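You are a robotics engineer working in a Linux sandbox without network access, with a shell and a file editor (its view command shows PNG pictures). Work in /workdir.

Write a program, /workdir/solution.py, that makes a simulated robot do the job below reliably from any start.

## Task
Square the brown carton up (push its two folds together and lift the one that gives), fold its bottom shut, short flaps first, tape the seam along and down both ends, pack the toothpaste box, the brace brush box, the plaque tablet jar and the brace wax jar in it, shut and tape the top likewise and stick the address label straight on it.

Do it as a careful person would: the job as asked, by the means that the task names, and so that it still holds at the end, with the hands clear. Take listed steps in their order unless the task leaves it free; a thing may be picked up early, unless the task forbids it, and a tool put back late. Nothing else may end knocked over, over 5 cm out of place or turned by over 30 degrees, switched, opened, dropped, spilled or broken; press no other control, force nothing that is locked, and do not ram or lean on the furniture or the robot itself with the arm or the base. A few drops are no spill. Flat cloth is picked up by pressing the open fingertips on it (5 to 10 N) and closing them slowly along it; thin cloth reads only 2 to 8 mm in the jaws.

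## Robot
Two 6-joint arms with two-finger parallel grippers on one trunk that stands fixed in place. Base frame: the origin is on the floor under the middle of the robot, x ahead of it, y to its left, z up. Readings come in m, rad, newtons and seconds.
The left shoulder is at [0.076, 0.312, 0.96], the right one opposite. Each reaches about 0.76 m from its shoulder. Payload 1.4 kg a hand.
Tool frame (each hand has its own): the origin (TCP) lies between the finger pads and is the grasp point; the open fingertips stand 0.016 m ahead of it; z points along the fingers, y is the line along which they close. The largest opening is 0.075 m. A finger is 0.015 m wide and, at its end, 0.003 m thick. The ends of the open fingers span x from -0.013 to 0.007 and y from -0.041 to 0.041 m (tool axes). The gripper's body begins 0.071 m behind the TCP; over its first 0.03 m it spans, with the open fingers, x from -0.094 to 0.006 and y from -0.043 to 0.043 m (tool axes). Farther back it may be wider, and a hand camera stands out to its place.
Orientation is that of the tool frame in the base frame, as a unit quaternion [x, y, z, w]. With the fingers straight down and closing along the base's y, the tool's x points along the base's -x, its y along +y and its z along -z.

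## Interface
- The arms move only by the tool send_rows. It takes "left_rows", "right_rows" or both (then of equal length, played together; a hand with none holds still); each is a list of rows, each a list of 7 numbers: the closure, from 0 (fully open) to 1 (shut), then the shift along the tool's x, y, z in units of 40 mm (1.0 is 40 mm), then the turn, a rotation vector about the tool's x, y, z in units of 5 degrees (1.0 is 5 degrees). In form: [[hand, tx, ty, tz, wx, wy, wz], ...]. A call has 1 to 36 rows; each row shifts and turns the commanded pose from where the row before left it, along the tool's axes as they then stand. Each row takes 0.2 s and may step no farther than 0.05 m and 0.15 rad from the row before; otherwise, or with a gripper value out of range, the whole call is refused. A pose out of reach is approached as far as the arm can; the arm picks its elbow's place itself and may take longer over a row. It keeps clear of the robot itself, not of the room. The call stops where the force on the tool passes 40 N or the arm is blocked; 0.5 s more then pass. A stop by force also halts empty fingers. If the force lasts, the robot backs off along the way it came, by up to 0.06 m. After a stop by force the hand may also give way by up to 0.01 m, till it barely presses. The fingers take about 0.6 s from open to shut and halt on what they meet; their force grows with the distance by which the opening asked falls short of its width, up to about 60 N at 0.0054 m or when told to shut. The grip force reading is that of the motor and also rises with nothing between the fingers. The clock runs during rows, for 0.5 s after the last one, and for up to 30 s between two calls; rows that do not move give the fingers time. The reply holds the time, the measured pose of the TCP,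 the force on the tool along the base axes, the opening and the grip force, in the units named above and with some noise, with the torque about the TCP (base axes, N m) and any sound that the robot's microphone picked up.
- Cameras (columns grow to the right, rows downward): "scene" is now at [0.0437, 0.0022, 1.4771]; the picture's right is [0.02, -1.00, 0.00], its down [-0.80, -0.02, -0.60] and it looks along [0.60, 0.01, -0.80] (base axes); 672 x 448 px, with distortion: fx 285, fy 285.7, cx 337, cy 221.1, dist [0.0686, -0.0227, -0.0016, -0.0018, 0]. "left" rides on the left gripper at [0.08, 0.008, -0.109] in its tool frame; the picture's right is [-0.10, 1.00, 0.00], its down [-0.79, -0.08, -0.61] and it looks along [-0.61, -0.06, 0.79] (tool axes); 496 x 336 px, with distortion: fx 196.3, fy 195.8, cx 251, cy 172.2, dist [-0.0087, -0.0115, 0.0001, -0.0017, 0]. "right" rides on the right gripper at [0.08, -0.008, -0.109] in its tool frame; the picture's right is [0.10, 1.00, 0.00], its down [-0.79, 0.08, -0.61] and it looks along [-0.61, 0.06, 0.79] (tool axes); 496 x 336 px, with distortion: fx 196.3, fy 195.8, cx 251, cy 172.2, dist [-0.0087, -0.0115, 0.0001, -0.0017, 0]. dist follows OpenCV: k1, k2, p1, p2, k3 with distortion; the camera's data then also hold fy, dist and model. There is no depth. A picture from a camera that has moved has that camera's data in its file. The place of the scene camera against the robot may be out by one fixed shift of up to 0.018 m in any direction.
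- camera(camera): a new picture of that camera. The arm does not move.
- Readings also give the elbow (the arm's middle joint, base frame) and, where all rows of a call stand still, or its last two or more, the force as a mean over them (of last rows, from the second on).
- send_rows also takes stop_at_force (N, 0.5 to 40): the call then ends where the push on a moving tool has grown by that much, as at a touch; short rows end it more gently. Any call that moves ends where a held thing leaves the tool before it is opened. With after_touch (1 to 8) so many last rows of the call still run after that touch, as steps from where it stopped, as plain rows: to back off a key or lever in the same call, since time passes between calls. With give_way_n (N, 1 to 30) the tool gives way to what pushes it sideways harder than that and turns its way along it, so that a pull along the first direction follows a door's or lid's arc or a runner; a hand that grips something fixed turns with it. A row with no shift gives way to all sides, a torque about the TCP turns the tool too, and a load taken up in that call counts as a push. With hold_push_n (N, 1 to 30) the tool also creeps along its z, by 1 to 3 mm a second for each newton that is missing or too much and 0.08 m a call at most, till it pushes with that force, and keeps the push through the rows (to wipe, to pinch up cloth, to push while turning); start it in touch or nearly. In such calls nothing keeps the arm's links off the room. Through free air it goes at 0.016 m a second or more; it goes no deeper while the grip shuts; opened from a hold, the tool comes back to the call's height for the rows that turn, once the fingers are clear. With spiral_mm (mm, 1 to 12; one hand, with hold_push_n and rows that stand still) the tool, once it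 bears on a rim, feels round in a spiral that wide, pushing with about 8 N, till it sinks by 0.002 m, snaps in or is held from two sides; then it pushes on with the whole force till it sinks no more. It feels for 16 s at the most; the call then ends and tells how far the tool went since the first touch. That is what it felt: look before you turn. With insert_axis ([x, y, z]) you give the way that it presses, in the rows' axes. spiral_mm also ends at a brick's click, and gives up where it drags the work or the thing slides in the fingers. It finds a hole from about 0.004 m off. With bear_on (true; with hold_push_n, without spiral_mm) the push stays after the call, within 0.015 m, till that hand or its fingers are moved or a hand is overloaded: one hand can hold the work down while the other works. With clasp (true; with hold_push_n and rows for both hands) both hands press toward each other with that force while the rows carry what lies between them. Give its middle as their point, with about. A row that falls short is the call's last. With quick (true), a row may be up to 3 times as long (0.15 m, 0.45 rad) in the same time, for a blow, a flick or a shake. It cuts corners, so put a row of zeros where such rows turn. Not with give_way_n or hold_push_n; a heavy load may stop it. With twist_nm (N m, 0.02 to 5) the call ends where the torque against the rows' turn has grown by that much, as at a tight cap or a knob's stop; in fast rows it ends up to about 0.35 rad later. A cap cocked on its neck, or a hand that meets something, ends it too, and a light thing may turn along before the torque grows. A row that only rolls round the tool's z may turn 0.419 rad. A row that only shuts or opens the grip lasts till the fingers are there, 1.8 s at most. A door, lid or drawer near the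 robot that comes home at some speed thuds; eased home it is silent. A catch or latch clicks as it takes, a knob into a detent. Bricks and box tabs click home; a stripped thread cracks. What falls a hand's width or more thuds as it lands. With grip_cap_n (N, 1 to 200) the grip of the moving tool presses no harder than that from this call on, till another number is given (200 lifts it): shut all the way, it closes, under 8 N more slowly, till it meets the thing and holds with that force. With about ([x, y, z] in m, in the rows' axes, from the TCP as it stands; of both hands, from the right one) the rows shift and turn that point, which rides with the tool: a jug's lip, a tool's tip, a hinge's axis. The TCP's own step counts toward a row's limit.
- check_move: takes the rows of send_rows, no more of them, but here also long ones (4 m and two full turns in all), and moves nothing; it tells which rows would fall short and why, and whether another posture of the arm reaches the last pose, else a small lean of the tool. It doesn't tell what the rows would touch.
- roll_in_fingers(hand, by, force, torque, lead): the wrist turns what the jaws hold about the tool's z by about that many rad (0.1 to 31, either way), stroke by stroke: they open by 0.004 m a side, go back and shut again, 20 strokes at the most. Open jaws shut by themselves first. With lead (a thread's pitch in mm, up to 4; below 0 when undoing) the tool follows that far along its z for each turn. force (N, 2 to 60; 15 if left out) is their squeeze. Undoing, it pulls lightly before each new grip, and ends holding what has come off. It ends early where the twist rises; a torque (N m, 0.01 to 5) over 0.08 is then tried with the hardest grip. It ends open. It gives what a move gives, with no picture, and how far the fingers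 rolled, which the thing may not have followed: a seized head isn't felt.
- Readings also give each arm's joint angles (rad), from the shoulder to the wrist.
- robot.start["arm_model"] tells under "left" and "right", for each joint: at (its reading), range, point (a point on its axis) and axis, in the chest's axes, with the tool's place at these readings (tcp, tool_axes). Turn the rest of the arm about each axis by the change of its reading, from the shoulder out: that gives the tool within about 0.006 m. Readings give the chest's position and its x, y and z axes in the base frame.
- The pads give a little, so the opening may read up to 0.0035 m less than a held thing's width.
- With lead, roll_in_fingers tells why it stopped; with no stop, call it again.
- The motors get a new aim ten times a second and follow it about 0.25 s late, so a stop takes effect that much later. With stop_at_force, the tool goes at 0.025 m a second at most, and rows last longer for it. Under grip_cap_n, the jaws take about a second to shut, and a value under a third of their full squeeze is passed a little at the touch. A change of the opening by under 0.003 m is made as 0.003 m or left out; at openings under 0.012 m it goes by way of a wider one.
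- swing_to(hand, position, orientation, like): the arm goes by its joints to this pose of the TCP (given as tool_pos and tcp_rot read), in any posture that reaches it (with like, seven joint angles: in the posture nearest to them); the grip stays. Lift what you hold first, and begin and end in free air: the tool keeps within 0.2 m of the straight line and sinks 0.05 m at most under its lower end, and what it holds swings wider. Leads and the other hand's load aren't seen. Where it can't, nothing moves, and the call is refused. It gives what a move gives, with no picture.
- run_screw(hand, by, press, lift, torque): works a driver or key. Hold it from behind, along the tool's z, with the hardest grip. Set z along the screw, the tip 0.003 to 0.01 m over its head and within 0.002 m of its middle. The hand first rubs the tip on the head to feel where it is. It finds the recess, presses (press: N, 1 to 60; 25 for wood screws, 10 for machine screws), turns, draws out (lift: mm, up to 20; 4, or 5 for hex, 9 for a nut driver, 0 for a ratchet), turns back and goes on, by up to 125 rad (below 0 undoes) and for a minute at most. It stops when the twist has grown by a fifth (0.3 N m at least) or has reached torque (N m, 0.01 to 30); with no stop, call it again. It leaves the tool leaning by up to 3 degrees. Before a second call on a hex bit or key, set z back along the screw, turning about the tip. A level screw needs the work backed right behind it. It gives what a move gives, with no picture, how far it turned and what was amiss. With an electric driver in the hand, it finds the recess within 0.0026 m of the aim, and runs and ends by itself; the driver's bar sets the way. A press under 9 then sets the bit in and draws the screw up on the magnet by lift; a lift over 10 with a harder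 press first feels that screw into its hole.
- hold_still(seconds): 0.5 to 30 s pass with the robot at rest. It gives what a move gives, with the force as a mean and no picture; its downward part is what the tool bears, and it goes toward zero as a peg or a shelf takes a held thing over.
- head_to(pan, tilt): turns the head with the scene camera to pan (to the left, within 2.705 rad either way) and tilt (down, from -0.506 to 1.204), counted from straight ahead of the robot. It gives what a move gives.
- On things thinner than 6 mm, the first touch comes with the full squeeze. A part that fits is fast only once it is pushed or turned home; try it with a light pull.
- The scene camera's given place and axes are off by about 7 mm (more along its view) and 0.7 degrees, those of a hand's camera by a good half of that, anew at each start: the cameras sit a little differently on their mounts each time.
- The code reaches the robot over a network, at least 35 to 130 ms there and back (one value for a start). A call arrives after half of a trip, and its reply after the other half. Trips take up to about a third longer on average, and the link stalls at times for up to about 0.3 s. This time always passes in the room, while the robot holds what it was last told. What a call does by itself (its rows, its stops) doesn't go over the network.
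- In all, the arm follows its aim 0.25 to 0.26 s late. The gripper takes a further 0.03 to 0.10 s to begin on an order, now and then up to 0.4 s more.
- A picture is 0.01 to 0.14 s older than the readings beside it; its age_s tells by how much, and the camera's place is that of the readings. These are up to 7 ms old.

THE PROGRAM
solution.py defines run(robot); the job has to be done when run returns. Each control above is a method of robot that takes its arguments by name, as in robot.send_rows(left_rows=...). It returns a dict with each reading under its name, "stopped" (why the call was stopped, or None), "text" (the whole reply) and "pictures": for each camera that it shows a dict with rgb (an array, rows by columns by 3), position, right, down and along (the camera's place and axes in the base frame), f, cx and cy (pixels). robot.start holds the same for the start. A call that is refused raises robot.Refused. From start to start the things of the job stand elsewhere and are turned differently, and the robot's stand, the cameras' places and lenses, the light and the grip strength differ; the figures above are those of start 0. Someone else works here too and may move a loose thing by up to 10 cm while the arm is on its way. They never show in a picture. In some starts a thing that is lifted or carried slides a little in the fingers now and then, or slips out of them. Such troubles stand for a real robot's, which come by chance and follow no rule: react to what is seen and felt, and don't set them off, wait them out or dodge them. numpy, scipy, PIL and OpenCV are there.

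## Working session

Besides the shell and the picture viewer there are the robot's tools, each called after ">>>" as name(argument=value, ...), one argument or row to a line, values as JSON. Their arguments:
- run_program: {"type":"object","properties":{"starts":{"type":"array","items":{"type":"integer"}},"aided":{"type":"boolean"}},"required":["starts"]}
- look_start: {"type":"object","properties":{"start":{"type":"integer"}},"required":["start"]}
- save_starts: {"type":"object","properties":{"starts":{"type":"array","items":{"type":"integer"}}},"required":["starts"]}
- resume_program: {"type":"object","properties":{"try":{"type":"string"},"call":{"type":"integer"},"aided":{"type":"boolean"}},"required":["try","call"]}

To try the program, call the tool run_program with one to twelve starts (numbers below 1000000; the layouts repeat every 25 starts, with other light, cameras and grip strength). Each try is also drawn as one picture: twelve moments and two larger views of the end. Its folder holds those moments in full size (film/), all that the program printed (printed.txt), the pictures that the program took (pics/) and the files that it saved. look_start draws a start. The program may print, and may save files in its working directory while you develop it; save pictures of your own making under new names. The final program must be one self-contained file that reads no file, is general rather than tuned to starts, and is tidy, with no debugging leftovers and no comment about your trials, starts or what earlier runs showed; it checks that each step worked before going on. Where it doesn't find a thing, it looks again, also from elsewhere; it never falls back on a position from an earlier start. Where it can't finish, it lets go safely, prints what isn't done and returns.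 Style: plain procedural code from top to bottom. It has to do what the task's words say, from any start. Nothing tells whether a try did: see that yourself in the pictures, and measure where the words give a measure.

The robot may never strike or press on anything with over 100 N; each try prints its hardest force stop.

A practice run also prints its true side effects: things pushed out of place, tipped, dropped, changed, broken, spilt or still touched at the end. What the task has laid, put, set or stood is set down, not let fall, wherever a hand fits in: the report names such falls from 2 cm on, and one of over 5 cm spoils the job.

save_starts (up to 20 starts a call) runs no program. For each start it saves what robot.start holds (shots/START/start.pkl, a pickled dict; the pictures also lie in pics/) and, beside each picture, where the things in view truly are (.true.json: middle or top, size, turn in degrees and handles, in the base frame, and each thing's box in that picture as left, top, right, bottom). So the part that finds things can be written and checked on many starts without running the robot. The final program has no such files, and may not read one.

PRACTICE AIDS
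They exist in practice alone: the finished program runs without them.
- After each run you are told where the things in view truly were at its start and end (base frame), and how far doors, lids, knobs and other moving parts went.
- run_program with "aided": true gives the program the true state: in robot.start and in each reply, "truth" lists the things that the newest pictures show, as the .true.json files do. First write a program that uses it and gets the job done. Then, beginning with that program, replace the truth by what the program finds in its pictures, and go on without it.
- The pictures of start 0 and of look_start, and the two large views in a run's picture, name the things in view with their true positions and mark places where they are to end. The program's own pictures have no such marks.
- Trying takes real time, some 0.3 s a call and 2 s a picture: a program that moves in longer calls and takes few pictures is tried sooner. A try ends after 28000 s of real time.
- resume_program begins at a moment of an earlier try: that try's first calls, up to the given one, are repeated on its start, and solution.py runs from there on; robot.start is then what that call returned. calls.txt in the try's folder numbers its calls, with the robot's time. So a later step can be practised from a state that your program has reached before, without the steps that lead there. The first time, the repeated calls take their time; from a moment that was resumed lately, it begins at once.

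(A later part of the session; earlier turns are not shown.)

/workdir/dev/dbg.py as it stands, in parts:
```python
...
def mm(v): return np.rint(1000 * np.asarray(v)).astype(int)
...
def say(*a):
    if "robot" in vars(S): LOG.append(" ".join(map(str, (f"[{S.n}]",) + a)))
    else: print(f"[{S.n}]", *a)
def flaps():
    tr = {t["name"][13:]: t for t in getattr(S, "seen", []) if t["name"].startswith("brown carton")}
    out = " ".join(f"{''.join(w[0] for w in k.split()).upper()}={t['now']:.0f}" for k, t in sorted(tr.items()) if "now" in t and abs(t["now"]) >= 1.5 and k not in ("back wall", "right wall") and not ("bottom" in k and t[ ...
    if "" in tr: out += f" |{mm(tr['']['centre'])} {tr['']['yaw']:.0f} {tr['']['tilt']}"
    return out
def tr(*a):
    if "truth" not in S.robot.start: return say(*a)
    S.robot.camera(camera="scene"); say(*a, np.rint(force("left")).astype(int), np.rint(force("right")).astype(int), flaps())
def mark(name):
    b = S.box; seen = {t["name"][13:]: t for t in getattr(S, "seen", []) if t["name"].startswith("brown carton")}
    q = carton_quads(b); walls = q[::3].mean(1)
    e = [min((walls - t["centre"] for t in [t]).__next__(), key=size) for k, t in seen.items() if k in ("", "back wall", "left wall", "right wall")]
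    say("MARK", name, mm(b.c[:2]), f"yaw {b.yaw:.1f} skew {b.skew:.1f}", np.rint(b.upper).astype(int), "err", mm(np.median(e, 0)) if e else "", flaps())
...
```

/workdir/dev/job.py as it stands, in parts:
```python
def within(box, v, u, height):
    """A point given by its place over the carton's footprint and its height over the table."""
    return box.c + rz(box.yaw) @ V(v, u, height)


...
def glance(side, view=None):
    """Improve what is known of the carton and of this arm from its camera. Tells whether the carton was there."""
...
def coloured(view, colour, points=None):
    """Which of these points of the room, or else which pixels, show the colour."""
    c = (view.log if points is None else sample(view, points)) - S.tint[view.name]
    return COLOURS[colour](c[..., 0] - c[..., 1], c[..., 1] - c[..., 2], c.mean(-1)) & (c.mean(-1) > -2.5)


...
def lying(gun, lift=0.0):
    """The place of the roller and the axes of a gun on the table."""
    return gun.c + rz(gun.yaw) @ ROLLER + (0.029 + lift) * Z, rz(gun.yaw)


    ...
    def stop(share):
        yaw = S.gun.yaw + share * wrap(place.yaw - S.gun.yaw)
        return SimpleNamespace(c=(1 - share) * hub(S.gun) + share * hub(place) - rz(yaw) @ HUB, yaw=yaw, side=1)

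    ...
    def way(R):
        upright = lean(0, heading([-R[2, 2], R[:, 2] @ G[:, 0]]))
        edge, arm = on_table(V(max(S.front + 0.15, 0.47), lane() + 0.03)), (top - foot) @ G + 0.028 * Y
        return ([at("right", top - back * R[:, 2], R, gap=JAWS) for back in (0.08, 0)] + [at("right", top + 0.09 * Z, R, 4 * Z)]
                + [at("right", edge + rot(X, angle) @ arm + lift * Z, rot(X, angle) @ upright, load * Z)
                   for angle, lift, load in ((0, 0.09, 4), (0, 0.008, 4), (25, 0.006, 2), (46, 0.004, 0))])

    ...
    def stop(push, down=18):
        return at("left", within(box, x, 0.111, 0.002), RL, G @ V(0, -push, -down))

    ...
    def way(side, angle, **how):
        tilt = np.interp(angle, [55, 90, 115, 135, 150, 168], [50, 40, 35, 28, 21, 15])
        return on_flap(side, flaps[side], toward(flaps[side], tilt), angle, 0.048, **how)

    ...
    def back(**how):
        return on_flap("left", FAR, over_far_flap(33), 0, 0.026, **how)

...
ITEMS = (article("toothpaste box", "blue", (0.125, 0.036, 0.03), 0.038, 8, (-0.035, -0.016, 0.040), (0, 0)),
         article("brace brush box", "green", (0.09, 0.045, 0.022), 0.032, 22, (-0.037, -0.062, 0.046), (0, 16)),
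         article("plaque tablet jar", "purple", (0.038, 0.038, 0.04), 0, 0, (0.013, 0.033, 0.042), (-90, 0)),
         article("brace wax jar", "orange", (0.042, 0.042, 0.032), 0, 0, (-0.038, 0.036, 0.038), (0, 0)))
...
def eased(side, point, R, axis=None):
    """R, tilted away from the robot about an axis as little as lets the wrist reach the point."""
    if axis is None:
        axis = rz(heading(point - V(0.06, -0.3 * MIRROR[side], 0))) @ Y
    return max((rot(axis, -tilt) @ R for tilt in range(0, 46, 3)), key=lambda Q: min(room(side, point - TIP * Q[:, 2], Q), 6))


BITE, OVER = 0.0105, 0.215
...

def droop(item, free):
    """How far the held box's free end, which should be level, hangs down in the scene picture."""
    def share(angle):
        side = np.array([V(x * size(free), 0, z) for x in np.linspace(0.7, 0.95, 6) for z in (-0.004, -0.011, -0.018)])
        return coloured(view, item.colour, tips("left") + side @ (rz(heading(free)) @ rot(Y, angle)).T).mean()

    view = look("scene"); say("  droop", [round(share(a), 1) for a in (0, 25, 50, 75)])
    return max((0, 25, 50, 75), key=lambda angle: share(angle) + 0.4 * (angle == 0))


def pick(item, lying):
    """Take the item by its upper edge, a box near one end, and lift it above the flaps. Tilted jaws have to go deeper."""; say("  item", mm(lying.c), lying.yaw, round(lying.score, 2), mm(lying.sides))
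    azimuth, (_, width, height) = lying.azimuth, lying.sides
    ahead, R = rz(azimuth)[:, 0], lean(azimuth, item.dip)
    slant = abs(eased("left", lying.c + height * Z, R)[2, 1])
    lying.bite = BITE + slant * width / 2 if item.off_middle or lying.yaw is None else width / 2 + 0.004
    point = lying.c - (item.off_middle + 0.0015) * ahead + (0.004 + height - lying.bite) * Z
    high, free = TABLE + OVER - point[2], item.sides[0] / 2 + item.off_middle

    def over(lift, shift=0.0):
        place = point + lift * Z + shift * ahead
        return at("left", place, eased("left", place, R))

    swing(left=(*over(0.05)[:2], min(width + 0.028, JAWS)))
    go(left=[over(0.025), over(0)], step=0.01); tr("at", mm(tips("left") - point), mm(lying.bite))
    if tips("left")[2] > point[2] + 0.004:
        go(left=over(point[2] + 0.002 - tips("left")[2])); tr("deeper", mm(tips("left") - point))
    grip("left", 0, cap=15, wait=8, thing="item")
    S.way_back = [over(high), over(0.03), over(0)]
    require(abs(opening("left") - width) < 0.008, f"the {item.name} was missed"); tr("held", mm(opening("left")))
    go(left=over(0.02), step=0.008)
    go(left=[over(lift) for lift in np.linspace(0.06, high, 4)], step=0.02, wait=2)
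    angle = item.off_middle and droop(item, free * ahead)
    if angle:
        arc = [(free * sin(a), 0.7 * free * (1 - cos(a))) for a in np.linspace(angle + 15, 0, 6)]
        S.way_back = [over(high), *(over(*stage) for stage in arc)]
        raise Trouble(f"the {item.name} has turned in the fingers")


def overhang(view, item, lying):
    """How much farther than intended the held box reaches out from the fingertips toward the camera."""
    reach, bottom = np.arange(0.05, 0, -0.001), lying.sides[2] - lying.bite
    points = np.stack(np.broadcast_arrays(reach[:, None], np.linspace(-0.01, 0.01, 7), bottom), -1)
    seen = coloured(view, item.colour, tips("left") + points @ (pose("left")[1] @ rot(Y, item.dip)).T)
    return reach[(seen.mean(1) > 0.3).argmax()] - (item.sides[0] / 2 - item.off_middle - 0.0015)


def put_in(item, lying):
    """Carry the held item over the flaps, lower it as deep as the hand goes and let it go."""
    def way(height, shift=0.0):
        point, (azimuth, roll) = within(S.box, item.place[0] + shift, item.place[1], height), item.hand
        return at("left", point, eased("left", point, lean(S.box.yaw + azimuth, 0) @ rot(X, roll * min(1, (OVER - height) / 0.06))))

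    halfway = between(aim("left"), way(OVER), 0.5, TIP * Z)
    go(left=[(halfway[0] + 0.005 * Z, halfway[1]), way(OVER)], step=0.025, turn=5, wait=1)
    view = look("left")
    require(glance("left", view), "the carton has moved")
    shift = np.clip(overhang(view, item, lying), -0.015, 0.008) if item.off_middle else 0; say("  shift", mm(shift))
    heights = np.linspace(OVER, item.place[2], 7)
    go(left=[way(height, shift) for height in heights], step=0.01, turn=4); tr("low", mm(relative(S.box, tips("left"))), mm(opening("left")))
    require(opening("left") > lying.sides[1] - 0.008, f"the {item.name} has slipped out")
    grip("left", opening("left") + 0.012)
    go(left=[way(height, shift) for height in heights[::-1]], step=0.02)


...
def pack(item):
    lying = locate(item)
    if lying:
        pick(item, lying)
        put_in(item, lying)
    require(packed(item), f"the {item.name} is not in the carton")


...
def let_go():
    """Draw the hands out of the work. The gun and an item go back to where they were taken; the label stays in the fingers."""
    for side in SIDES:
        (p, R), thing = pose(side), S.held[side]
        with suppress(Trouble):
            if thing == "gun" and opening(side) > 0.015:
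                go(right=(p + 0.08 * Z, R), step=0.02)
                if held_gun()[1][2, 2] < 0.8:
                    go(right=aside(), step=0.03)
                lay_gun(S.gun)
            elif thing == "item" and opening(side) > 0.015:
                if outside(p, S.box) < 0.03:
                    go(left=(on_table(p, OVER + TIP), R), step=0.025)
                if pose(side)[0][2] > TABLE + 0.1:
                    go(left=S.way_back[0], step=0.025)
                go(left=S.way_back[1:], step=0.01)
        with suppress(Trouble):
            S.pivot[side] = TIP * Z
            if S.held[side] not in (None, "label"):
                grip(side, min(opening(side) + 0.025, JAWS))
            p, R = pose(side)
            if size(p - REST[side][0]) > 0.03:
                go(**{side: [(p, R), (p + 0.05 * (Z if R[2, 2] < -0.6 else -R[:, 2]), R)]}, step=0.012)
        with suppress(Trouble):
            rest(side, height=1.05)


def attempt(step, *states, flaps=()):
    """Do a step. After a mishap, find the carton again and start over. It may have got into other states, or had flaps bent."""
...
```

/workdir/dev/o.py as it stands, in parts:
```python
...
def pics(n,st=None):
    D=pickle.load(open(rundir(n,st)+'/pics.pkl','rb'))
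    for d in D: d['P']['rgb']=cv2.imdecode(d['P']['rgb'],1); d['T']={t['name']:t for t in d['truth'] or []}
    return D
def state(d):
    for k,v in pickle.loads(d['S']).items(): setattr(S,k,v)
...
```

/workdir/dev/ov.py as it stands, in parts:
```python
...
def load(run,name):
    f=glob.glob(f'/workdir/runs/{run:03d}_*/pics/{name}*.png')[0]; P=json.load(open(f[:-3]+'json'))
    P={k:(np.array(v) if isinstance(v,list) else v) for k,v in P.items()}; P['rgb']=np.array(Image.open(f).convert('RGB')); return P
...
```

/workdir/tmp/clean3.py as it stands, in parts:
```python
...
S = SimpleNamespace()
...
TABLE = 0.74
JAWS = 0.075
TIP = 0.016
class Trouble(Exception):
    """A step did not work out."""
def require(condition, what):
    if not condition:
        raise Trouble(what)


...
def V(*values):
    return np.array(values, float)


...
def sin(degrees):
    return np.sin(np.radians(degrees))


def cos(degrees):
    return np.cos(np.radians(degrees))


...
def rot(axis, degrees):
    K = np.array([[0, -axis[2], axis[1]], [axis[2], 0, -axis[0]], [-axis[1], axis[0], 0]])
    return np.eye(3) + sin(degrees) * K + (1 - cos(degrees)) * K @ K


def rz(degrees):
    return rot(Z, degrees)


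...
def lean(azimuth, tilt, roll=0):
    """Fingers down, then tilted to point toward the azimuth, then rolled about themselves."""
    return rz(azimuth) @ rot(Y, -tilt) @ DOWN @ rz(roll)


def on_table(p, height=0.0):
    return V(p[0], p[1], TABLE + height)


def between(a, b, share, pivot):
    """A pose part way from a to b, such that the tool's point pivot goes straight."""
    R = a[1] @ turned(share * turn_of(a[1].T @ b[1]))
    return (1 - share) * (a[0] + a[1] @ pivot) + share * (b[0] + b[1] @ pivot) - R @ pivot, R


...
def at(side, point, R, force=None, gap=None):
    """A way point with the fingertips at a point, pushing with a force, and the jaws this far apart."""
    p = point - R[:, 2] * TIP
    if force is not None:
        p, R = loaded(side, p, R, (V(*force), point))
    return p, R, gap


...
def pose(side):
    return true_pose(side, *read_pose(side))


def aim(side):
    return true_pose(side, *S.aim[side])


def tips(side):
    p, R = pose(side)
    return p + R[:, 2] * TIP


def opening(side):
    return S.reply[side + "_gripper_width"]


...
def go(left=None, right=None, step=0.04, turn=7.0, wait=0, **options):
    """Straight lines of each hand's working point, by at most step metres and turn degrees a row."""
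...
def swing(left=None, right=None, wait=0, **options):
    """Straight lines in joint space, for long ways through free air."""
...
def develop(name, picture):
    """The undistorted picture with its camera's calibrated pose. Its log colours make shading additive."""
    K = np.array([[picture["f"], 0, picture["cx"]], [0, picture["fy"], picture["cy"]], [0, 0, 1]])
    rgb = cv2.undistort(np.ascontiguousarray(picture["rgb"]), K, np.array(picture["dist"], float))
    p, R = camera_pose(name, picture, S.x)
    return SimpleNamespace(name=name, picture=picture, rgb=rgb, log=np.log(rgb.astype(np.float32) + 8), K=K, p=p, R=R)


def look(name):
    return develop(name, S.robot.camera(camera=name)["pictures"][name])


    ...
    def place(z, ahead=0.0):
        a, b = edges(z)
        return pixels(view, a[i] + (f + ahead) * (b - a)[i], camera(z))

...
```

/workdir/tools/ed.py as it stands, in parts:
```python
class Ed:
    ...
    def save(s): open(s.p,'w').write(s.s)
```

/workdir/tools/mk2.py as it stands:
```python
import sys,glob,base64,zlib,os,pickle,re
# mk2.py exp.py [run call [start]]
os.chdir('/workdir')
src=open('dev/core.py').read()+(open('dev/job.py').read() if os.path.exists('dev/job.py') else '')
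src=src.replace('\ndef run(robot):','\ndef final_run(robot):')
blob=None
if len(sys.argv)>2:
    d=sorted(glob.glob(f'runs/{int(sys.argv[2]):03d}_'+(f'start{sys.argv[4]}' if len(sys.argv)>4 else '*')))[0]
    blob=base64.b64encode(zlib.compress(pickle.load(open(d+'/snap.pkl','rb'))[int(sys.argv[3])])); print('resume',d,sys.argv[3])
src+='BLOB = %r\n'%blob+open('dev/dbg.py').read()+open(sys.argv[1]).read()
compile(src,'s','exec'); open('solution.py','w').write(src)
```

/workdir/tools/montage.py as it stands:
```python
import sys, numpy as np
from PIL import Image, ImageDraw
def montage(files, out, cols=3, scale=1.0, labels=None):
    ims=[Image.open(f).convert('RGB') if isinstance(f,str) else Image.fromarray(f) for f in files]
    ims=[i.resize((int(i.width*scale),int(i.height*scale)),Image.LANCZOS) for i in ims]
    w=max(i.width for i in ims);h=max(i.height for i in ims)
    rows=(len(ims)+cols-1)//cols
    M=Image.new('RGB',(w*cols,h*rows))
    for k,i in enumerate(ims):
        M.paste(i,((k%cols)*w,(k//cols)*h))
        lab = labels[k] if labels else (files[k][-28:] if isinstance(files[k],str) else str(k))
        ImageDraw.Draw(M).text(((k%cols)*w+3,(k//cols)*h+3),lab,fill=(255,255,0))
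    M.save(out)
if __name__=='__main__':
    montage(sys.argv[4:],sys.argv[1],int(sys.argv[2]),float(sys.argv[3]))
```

View /workdir/tmp/m.png

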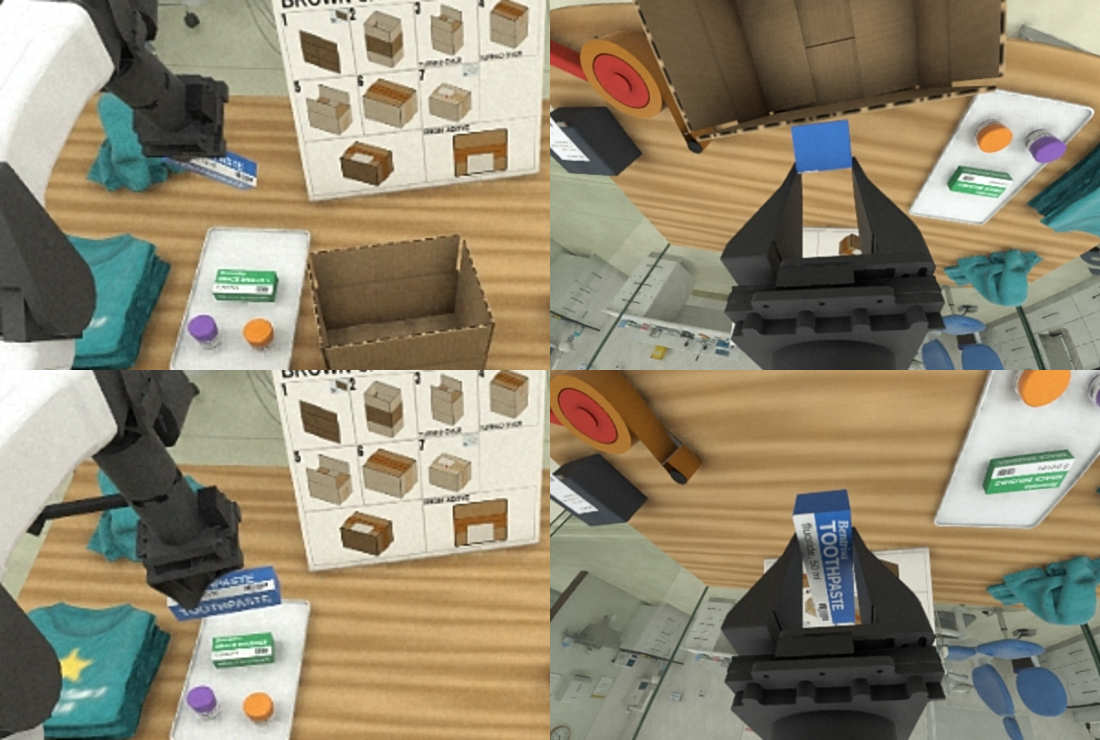

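```bash
cd /workdir && cat dev/o.py | head -40; grep -h "seat" runs/132_start3118/log.txt | cut -c1-60 | tr '\n' ';'; ls runs/132_start3118 | tr '\n' ' '
```

```text
"""offline: core + job + helpers"""
import sys,os,glob,pickle,time
sys.path[:0]=['/workdir/dev','/workdir/tools']
BLOB=None
exec(open('/workdir/dev/core.py').read()+(open('/workdir/dev/job.py').read() if os.path.exists('/workdir/dev/job.py') else '')+open('/workdir/dev/dbg.py').read())
from montage import montage
loud=sight; sight=_sight
S.x=np.zeros(N); S.P=np.diag(DOUBT**2); S.n=0
def rundir(n,st=None): return sorted(glob.glob(f'/workdir/runs/{int(n):03d}_'+('*' if st is None else f'start{st}')))[0]
def pics(n,st=None):
    D=pickle.load(open(rundir(n,st)+'/pics.pkl','rb'))
    for d in D: d['P']['rgb']=cv2.imdecode(d['P']['rgb'],1); d['T']={t['name']:t for t in d['truth'] or []}
    return D
def state(d):
    for k,v in pickle.loads(d['S']).items(): setattr(S,k,v)
def draw(view,shape,z,im=None,col=(0,255,255),zoom=2):
    im=cv2.resize(view.rgb,None,fx=zoom,fy=zoom,interpolation=cv2.INTER_CUBIC) if im is None else im
    place,_=outline(view,shape,z,8/zoom)
    for u in place(z): cv2.circle(im,tuple(np.rint(((u+0.5)*zoom-0.5)*16).astype(int)),14,col,-1,cv2.LINE_AA,4)
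    return im
def refit(d,zoom=1,crop=None):
    state(d); v=develop(d['name'],d['P']); r=sight(v,shape_of(S.guess)); im=cv2.resize(v.rgb,None,fx=zoom,fy=zoom,interpolation=cv2.INTER_CUBIC)
    place,normal=outline(v,shape_of(S.guess),r.z,6 if d['name']!='scene' else 3.5); uv=place(r.z); e,dark=edge_strength(v,uv,normal,6,True)
    m=2.5*1.5*gaussian_filter1d(e,1.5,1,mode='constant')[:,12]
    for u,a,k in zip(uv,m,dark[:,12]): cv2.circle(im,tuple(np.rint(((u+0.5)*zoom-0.5)*16).astype(int)),16,(0,0,255) if k else (0,255,0) if a>0.12 else (255,255,0) if a>0.05 else (255,0,0),-1,cv2.LINE_AA,4)
    print(d['n'],d['name'],f'{r.score:.0f}/{r.share:.2f}/{r.count}',mm(r.z[:3]),np.round(r.z[3:6],1),np.round(r.z[6:]*[1e3,1e3,1,1,1,1,1,1],1))
    return im if crop is None else im[crop[1]*zoom:crop[3]*zoom,crop[0]*zoom:crop[2]*zoom]
def wall(d,end,box=None,top=0.125):
    state(d); v=develop(d['name'],d['P']); b=box or S.box
    vs=np.arange(-0.08,0.08,0.0005)*-end; hs=np.arange(top,-0.005,-0.0005)
    P=b.c+np.stack(np.broadcast_arrays(vs[None,:],end*0.1035,hs[:,None]),-1)@rz(b.yaw).T
    im=cv2.remap(v.rgb,pixels(v,P).astype(np.float32),None,cv2.INTER_CUBIC)
    for h in np.arange(0,top,0.01):
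        y=int((top-h)/0.0005); cv2.line(im,(0,y),(12,y),(255,255,255),1); cv2.putText(im,str(int(round(h*1000))),(14,y+4),0,0.35,(255,255,255),1)
    return im
[176]   seat [1 0 1] -0.1 -0.5 1.0 1.7 [-1  0  0];[178]   seat [ 0  0 -1] 0.1 -0.2 0.94 5.6 [0 0 0];[182]   seat [1 0 0] 0.2 -0.6 0.97 4.4 [-1  0  0];[185]   seat [ 1  0 -1] 0.2 -0.6 0.97 4.3 [-1  0  0];[189]   seat [ 1  0 -1] 0.6 -0.9 0.97 4.1 [-1  0 -1];[194]   seat [ 1  0 -1] 0.4 -0.8 0.97 4.2 [-1  0 -1];[199]   seat [1 0 0] -0.4 -0.7 0.97 3.0 [-1  0  1];[202]   seat [1 0 0] 0.4 -0.7 0.97 3.2 [-1  0 -1];[210]   seat [ 1  0 -1] 0.4 -0.4 0.97 5.6 [-1  0 -1];calls.txt film film.png log.txt pics pics.pkl printed.txt snap.pkl solution.py 
```

```bash
cd /workdir && python3 - <<'E'
s=open('dev/job.py').read()
a=s.index('def droop('); b=s.index('def pick(')
s=s[:a]+'''def droop(view, item, lying):
    """By what angle the held box has turned down in the fingers: its free end then recedes toward the fingertips."""
    end = np.array([V(0.012 - item.sides[0] / 2 - item.off_middle, y, -lying.bite) for y in np.linspace(-0.015, 0.015, 11)])
    return next((angle for angle in range(0, 60, 3)
                 if coloured(view, item.colour, tips("left") + end @ (pose("left")[1] @ rot(Y, item.dip + angle)).T).sum() > 1), 70)


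'''+s[b:]
open('dev/job.py','w').write(s)
E
cat > tmp/dr.py <<'E'
exec(open('/workdir/dev/o.py').read())
for dd in sum([sorted(glob.glob(f'/workdir/runs/{r}_start*')) for r in sys.argv[1:]],[]):
    r,st=os.path.basename(dd).split('_start'); out=[]
    for d in pickle.load(open(dd+'/pics.pkl','rb')):
        if d['name']!='left': continue
        state(d)
        if S.held['left']!='item': continue
        d['P']['rgb']=cv2.imdecode(d['P']['rgb'],1); v=develop('left',d['P'])
        off,mount=S.mount['left']; P=d['P']; R=np.array([P['right'],P['down'],P['along']]).T@mount.T; p=V(*P['position'])-R@off
        read_pose=lambda s:(p,R)
        near=tips('left')+np.array([V(x,y,0.0) for x in (0.008,0.014) for y in np.linspace(-.012,.012,7)])@pose('left')[1].T
        k=np.argmax([coloured(v,it.colour,near).mean() for it in ITEMS])
        if k<2: out.append(f"{d['n']}{'TB'[k]}:{droop(v,ITEMS[k],SimpleNamespace(bite=0.0105))}")
    print(st,*out,end=' | ')
E
python3 tmp/dr.py 122 123 132 133
```

```text
1127 304T:0 320B:0 | 1231 292T:3 308B:0 | 1339 281T:0 297B:0 | 1444 281T:0 297B:0 | Traceback (most recent call last):
  File "/workdir/tmp/dr.py", line 4, in <module>
    for d in pickle.load(open(dd+'/pics.pkl','rb')):
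                         ~~~~^^^^^^^^^^^^^^^^^^^^^
FileNotFoundError: [Errno 2] No such file or directory: '/workdir/runs/122_start1548/pics.pkl'
```

```bash
cd /workdir && sed -i "s|    r,st=os.path.basename|    if not os.path.exists(dd+'/pics.pkl'): continue\n    r,st=os.path.basename|" tmp/dr.py && python3 tmp/dr.py 122 123 132 133; python3 - <<'E'
from PIL import Image
fs=['runs/133_start3118/pics/'+n for n in ('354_scene.png','358_scene.png','346_scene.png')]
W=Image.new('RGB',(1350,330))
for i,f in enumerate(fs): W.paste(Image.open(f).convert('RGB').crop((110,20,410,240)).resize((450,330),Image.BICUBIC),(i*450,0))
W.save('tmp/m.png')
E
```

```text
1127 304T:0 320B:0 | 1231 292T:3 308B:0 | 1339 281T:0 297B:0 | 1444 281T:0 297B:0 | 1660 317T:0 333B:0 | 1548 | 1809 287T:0 303B:0 | 1916 298T:0 314B:0 | 2020 296T:6 312B:0 | 2204 297T:0 313B:0 | 2324 301T:0 317B:0 | 2402 298T:0 314B:0 | 2503 300T:0 316B:0 | 2605 306T:3 322B:0 | 2708 285T:3 301B:0 | 2811 299T:0 315B:0 | 2913 325T:9 341B:0 | 3014 300T:6 316B:0 | 3118 283T:51 | 3219 288T:0 304B:0 | 3321 298T:0 314B:0 | 3422 | 3523 309T:0 325B:0 | 3118 285T:57 328T:0 352T:0 | 
```

View /workdir/tmp/m.png

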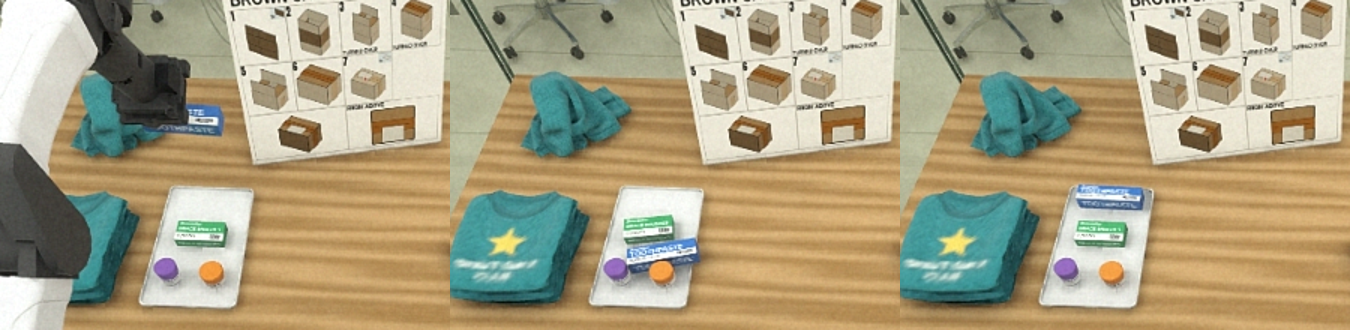

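```bash
cd /workdir && python3 - <<'E'
s=open('dev/job.py').read()
a=s.index('def droop('); b=s.index('def overhang(')
s=s[:a]+'''def over_item(lying, lift, shift=0.0):
    """The left hand this far above the place where it grips an item, and this far toward the item's free end."""
    point = lying.point + rz(lying.azimuth) @ V(shift, 0, lift)
    return at("left", point, eased("left", point, lying.hand))


def pick(item, lying):
    """Take the item by its upper edge, a box near one end, and lift it above the flaps. Tilted jaws have to go deeper."""; say("  item", mm(lying.c), lying.yaw, round(lying.score, 2), mm(lying.sides))
    lying.hand, (_, width, height) = lean(lying.azimuth, item.dip), lying.sides
    slant = abs(eased("left", lying.c + height * Z, lying.hand)[2, 1])
    lying.bite = BITE + slant * width / 2 if item.off_middle or lying.yaw is None else width / 2 + 0.004
    lying.point = lying.c + rz(lying.azimuth) @ V(-item.off_middle - 0.0015, 0, 0.004 + height - lying.bite)
    high = TABLE + OVER - lying.point[2]
    swing(left=(*over_item(lying, 0.05)[:2], min(width + 0.028, JAWS)))
    go(left=[over_item(lying, 0.025), over_item(lying, 0)], step=0.01); tr("at", mm(tips("left") - lying.point), mm(lying.bite))
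    short = tips("left")[2] - lying.point[2]
    if short > 0.004:
        go(left=over_item(lying, 0.002 - short)); tr("deeper", mm(tips("left") - lying.point))
    grip("left", 0, cap=15, wait=8, thing="item")
    S.way_back = [over_item(lying, lift) for lift in (high + 0.07, 0.03, 0)]
    require(abs(opening("left") - width) < 0.008, f"the {item.name} was missed"); tr("held", mm(opening("left")), S.reply["left_grip_force"])
    go(left=over_item(lying, 0.02), step=0.008); tr("up", mm(opening("left")), S.reply["left_grip_force"])
    go(left=[over_item(lying, lift) for lift in np.linspace(0.06, high, 4)], step=0.02)


def look_at_load(item, lying):
    """The left hand's view. A box whose free end has sunk toward the fingertips would catch the flaps, and is to be laid back."""
    view, free = look("left"), item.sides[0] / 2 + item.off_middle
    end = np.array([V(0.012 - free, y, -lying.bite) for y in np.linspace(-0.015, 0.015, 11)])
    droop = next((angle for angle in range(0, 60, 3)
                  if coloured(view, item.colour, tips("left") + end @ (pose("left")[1] @ rot(Y, item.dip + angle)).T).sum() > 1), 70); say("  droop", droop, mm(opening("left")))
    if item.off_middle and droop > 20:
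        S.way_back[1:] = [over_item(lying, free * sin(a), 0.7 * free * (1 - cos(a))) for a in np.linspace(droop + 20, 0, 6)]
        raise Trouble(f"the {item.name} has turned in the fingers")
    return view


'''+s[b:]
old=s[s.index('    def way(height, shift=0.0):'):s.index('    require(glance("left", view), "the carton has moved")')]
s=s.replace(old,'''    def way(height, shift=0.0, u=item.place[1]):
        point, (azimuth, roll) = within(S.box, item.place[0] + shift, u, height), item.hand
        return at("left", point, eased("left", point, lean(S.box.yaw + azimuth, 0) @ rot(X, roll * min(1, (OVER - height) / 0.06))))

    if item.off_middle:
        go(left=way(OVER + 0.005, u=0.155), step=0.025, turn=5, wait=1)
        look_at_load(item, lying)
    halfway = between(aim("left"), way(OVER), 0.5, TIP * Z)
    go(left=[(halfway[0] + 0.005 * Z, halfway[1]), way(OVER)], step=0.025, turn=5, wait=1)
    view = look_at_load(item, lying)
''')
s=s.replace('go(left=(on_table(p, OVER + TIP), R), step=0.025)','go(left=(on_table(p, OVER + TIP + 0.07), R), step=0.025)')
open('dev/job.py','w').write(s)
E
cat > dev/eg.py <<'E'
def main():
    global grip, overhang
    S.reply = S.robot.start
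    real = grip; weak = [0, 0, 0, 1, 0, 1]; stop = [1, 1, 1]; oh = overhang
    def grip(side, gap, cap=200, wait=3, thing=None):
        if thing == "item" and weak and weak.pop(0): cap, wait = 2.5, 20
        real(side, gap, cap, wait, thing)
    def overhang(*a):
        if stop and stop.pop(): raise Trouble("test")
        return oh(*a)
    for k in range(3):
        try: pack(ITEMS[0])
        except Trouble as t: say("CYCLE", t); let_go()
    for item in ITEMS:
        attempt(lambda: pack(item)); mark(item.name)
E
python3 tools/mk2.py dev/eg.py 132 273 3118
```

```text
resume runs/132_start3118 273
```

>>> resume_program(
  try="132_start3118",
  call=273,
)

```text
start 3118: the program ran to its end; ended at 942 s after 129 calls; force stops 0; side effects: pk tray was pushed out of place; pk paste is still touched; picture: runs/134_start3118/film.png
truly, at the start (base frame, m): toothpaste box middle [0.665, 0.252, 0.759], turned -92.0 degrees; brown carton inside top [0.463, 0.02, 0.813], turned -91.0 degrees; brace brush box middle [0.582, 0.255, 0.755], turned -92.0 degrees; plaque tablet jar middle [0.488, 0.297, 0.764], turned -92.0 degrees; brace wax jar middle [0.486, 0.219, 0.76], turned -92.0 degrees; address label middle [0.548, -0.487, 0.815], turned -85.0 degrees; brown carton back bottom flap middle [0.419, -0.12, 0.751], turned to 0.0 degrees (shut 90.0, open 0.0); brown carton front bottom flap middle [0.421, 0.02, 0.742], turned to 0.0 degrees (shut 90.0, open 0.0); brown carton left bottom flap middle [0.426, 0.05, 0.748], turned to 0.0 degrees (shut 90.0, open 0.0); brown carton back wall middle [0.506, -0.121, 0.751], turned to 178.0 degrees (shut 90.0, open 0.0); brown carton left wall middle [0.508, 0.049, 0.748], turned to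 2.0 degrees (shut 90.0, open 0.0); brown carton back top flap middle [0.592, -0.122, 0.751], turned to 0.0 degrees (shut 90.0, open 0.0); brown carton front top flap middle [0.594, 0.018, 0.742], turned to 0.0 degrees (shut 90.0, open 0.0); brown carton left top flap middle [0.591, 0.048, 0.748], turned to 0.0 degrees (shut 90.0, open 0.0); folded teal t-shirt middle [0.544, 0.482, 0.792], turned -90.0 degrees; folded teal t-shirt middle [0.545, 0.483, 0.771], turned -89.0 degrees
truly, at the end (base frame, m): brown carton middle [0.526, 0.028, 0.792], turned -80.0 degrees; toothpaste box middle [0.437, 0.166, 0.938], turned 10.0 degrees; brown carton inside top [0.455, 0.016, 0.748], turned -80.0 degrees; brace brush box middle [0.67, 0.277, 0.755], turned -86.0 degrees; plaque tablet jar middle [0.568, 0.317, 0.764], turned -86.0 degrees; address label middle [0.548, -0.487, 0.815], turned -85.0 degrees; brown carton left top flap middle [0.438, 0.113, 0.875], turned to -0.0 degrees (shut 90.0, open 0.0); brown carton back top flap middle [0.386, -0.003, 0.879], turned to 0.7 degrees (shut 90.0, open 0.0); brown carton left wall middle [0.438, 0.113, 0.792], turned to 87.2 degrees (shut 90.0, open 0.0); brown carton front top flap middle [0.526, 0.028, 0.879], turned to -0.6 degrees (shut 90.0, open 0.0); brown carton back wall middle [0.385, -0.003, 0.792], turned to 92.8 degrees (shut 90.0, open 0.0); brown carton left bottom flap middle [0.446, 0.078, 0.746], turned to 90.0 degrees (shut 90.0, open 0.0); brown carton right top flap middle [0.473, -0.088, 0.875], turned to 0.0 degrees (shut 90.0, open 0.0); brown carton back bottom flap middle [0.42, 0.003, 0.742], turned to 90.3 degrees (shut 90.0, open 0.0); brown carton front bottom flap middle [0.49, 0.022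, 0.742], turned to 90.2 degrees (shut 90.0, open 0.0); brown carton right wall middle [0.473, -0.088, 0.792], turned to 87.2 degrees (shut 90.0, open 0.0)
truly, parts that move: brown carton back bottom flap turns from 90 (shut) to 0 (open) degrees: 0 at the start, 0 to 90.3 on the way, 90.3 at the end; brown carton front bottom flap turns from 90 (shut) to 0 (open) degrees: 0 at the start, 0 to 90.2 on the way, 90.2 at the end; brown carton left bottom flap turns from 90 (shut) to 0 (open) degrees: 0 at the start, 0 to 90 on the way, 90 at the end; brown carton back wall turns from 90 (shut) to 0 (open) degrees: 178 at the start, 92.8 to 178 on the way, 92.8 at the end; brown carton left wall turns from 90 (shut) to 0 (open) degrees: 2 at the start, 2 to 87.2 on the way, 87.2 at the end; brown carton back top flap turns from 90 (shut) to 0 (open) degrees: 0 at the start, 0 to 0.7 on the way, 0.7 at the end; brown carton front top flap turns from 90 (shut) to 0 (open) degrees: 0 at the start, -0.6 to 0 on the way, -0.6 at the end; brown carton left top flap turns from 90 (shut) to 0 (open) degrees: 0 at the start, 0 to 0 on the way, -0 at the end
[402] FAILED Trouble('the toothpaste box has turned in the fingers') ['main:2175', 'attempt:2021', '<lambda>:2175', 'pack:1880', 'put_in:1854', 'look_at_load:1834']
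```

```bash
cd /workdir; grep -v "sight\|scene \[\|then" runs/134_*/log.txt | sed 's/\[ */[/g; s/  */ /g' | cut -c1-110 | tr '\n' ';' | sed 's/;\[[0-9]*\] item/\nitem/g; s/;\[[0-9]*\]/;/g'
```

```text
[276] item [669 261 740] 267 1.03 [125 36 30]; at [1 3 4] 16; deeper [1 3 3]; held 40 10.0; up 36 10.0; droop 0 36; droop 0 36; CYCLE test
item [670 259 740] 267 1.01 [125 36 30]; at [-1 1 2] 16; held 39 9.4; up 37 12.0; droop 54 36; CYCLE the toothpaste box has turned in the fingers
item [679 256 740] 267 1.0 [125 36 30]; at [1 3 5] 17; deeper [1 3 3]; held 38 13.6; up 38 12.3; droop 51 35; CYCLE the toothpaste box has turned in the fingers; !! stopped in row 7 (left hand): the held thing left the tool; the commanded pose is now the measured on
item [726 303 740] 6 0.56 [125 30 36]; at [2 2 5] 11; deeper [2 2 1]; held 30 5.8; up 30 6.3; droop 27 30; MISHAP the toothpaste box has turned in the fingers pack:1880 put_in:1854 look_at_load:1834; MARK again [462 17] yaw 9.6 skew 86.7 [-2 -1 2 0] err 
item [727 305 740] 6 0.54 [125 30 36]; at [1 3 4] 11; deeper [1 2 3]; held 29 13.9; up 29 14.0; droop 24 29; MISHAP the toothpaste box has turned in the fingers pack:1880 put_in:1854 look_at_load:1834; MARK again [462 17] yaw 9.9 skew 86.8 [-2 -2 2 1] err 
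item [727 302 740] 6 0.53 [125 30 36]; at [-1 2 2] 11; held 30 6.9; up 30 6.6; droop 24 30; MISHAP the toothpaste box has turned in the fingers pack:1880 put_in:1854 look_at_load:1834; MARK again [462 17] yaw 9.6 skew 86.9 [-2 -1 2 0] err 
item [728 302 740] 6 0.56 [125 30 36]; at [-1 0 2] 11; held 30 9.2; up 30 9.1; droop 24 30; MISHAP the toothpaste box has turned in the fingers pack:1880 put_in:1854 look_at_load:1834; FAILED Trouble('the toothpaste box has turned in the fingers') ['main:2175', 'attempt:2021', '<lambda>:2;
```

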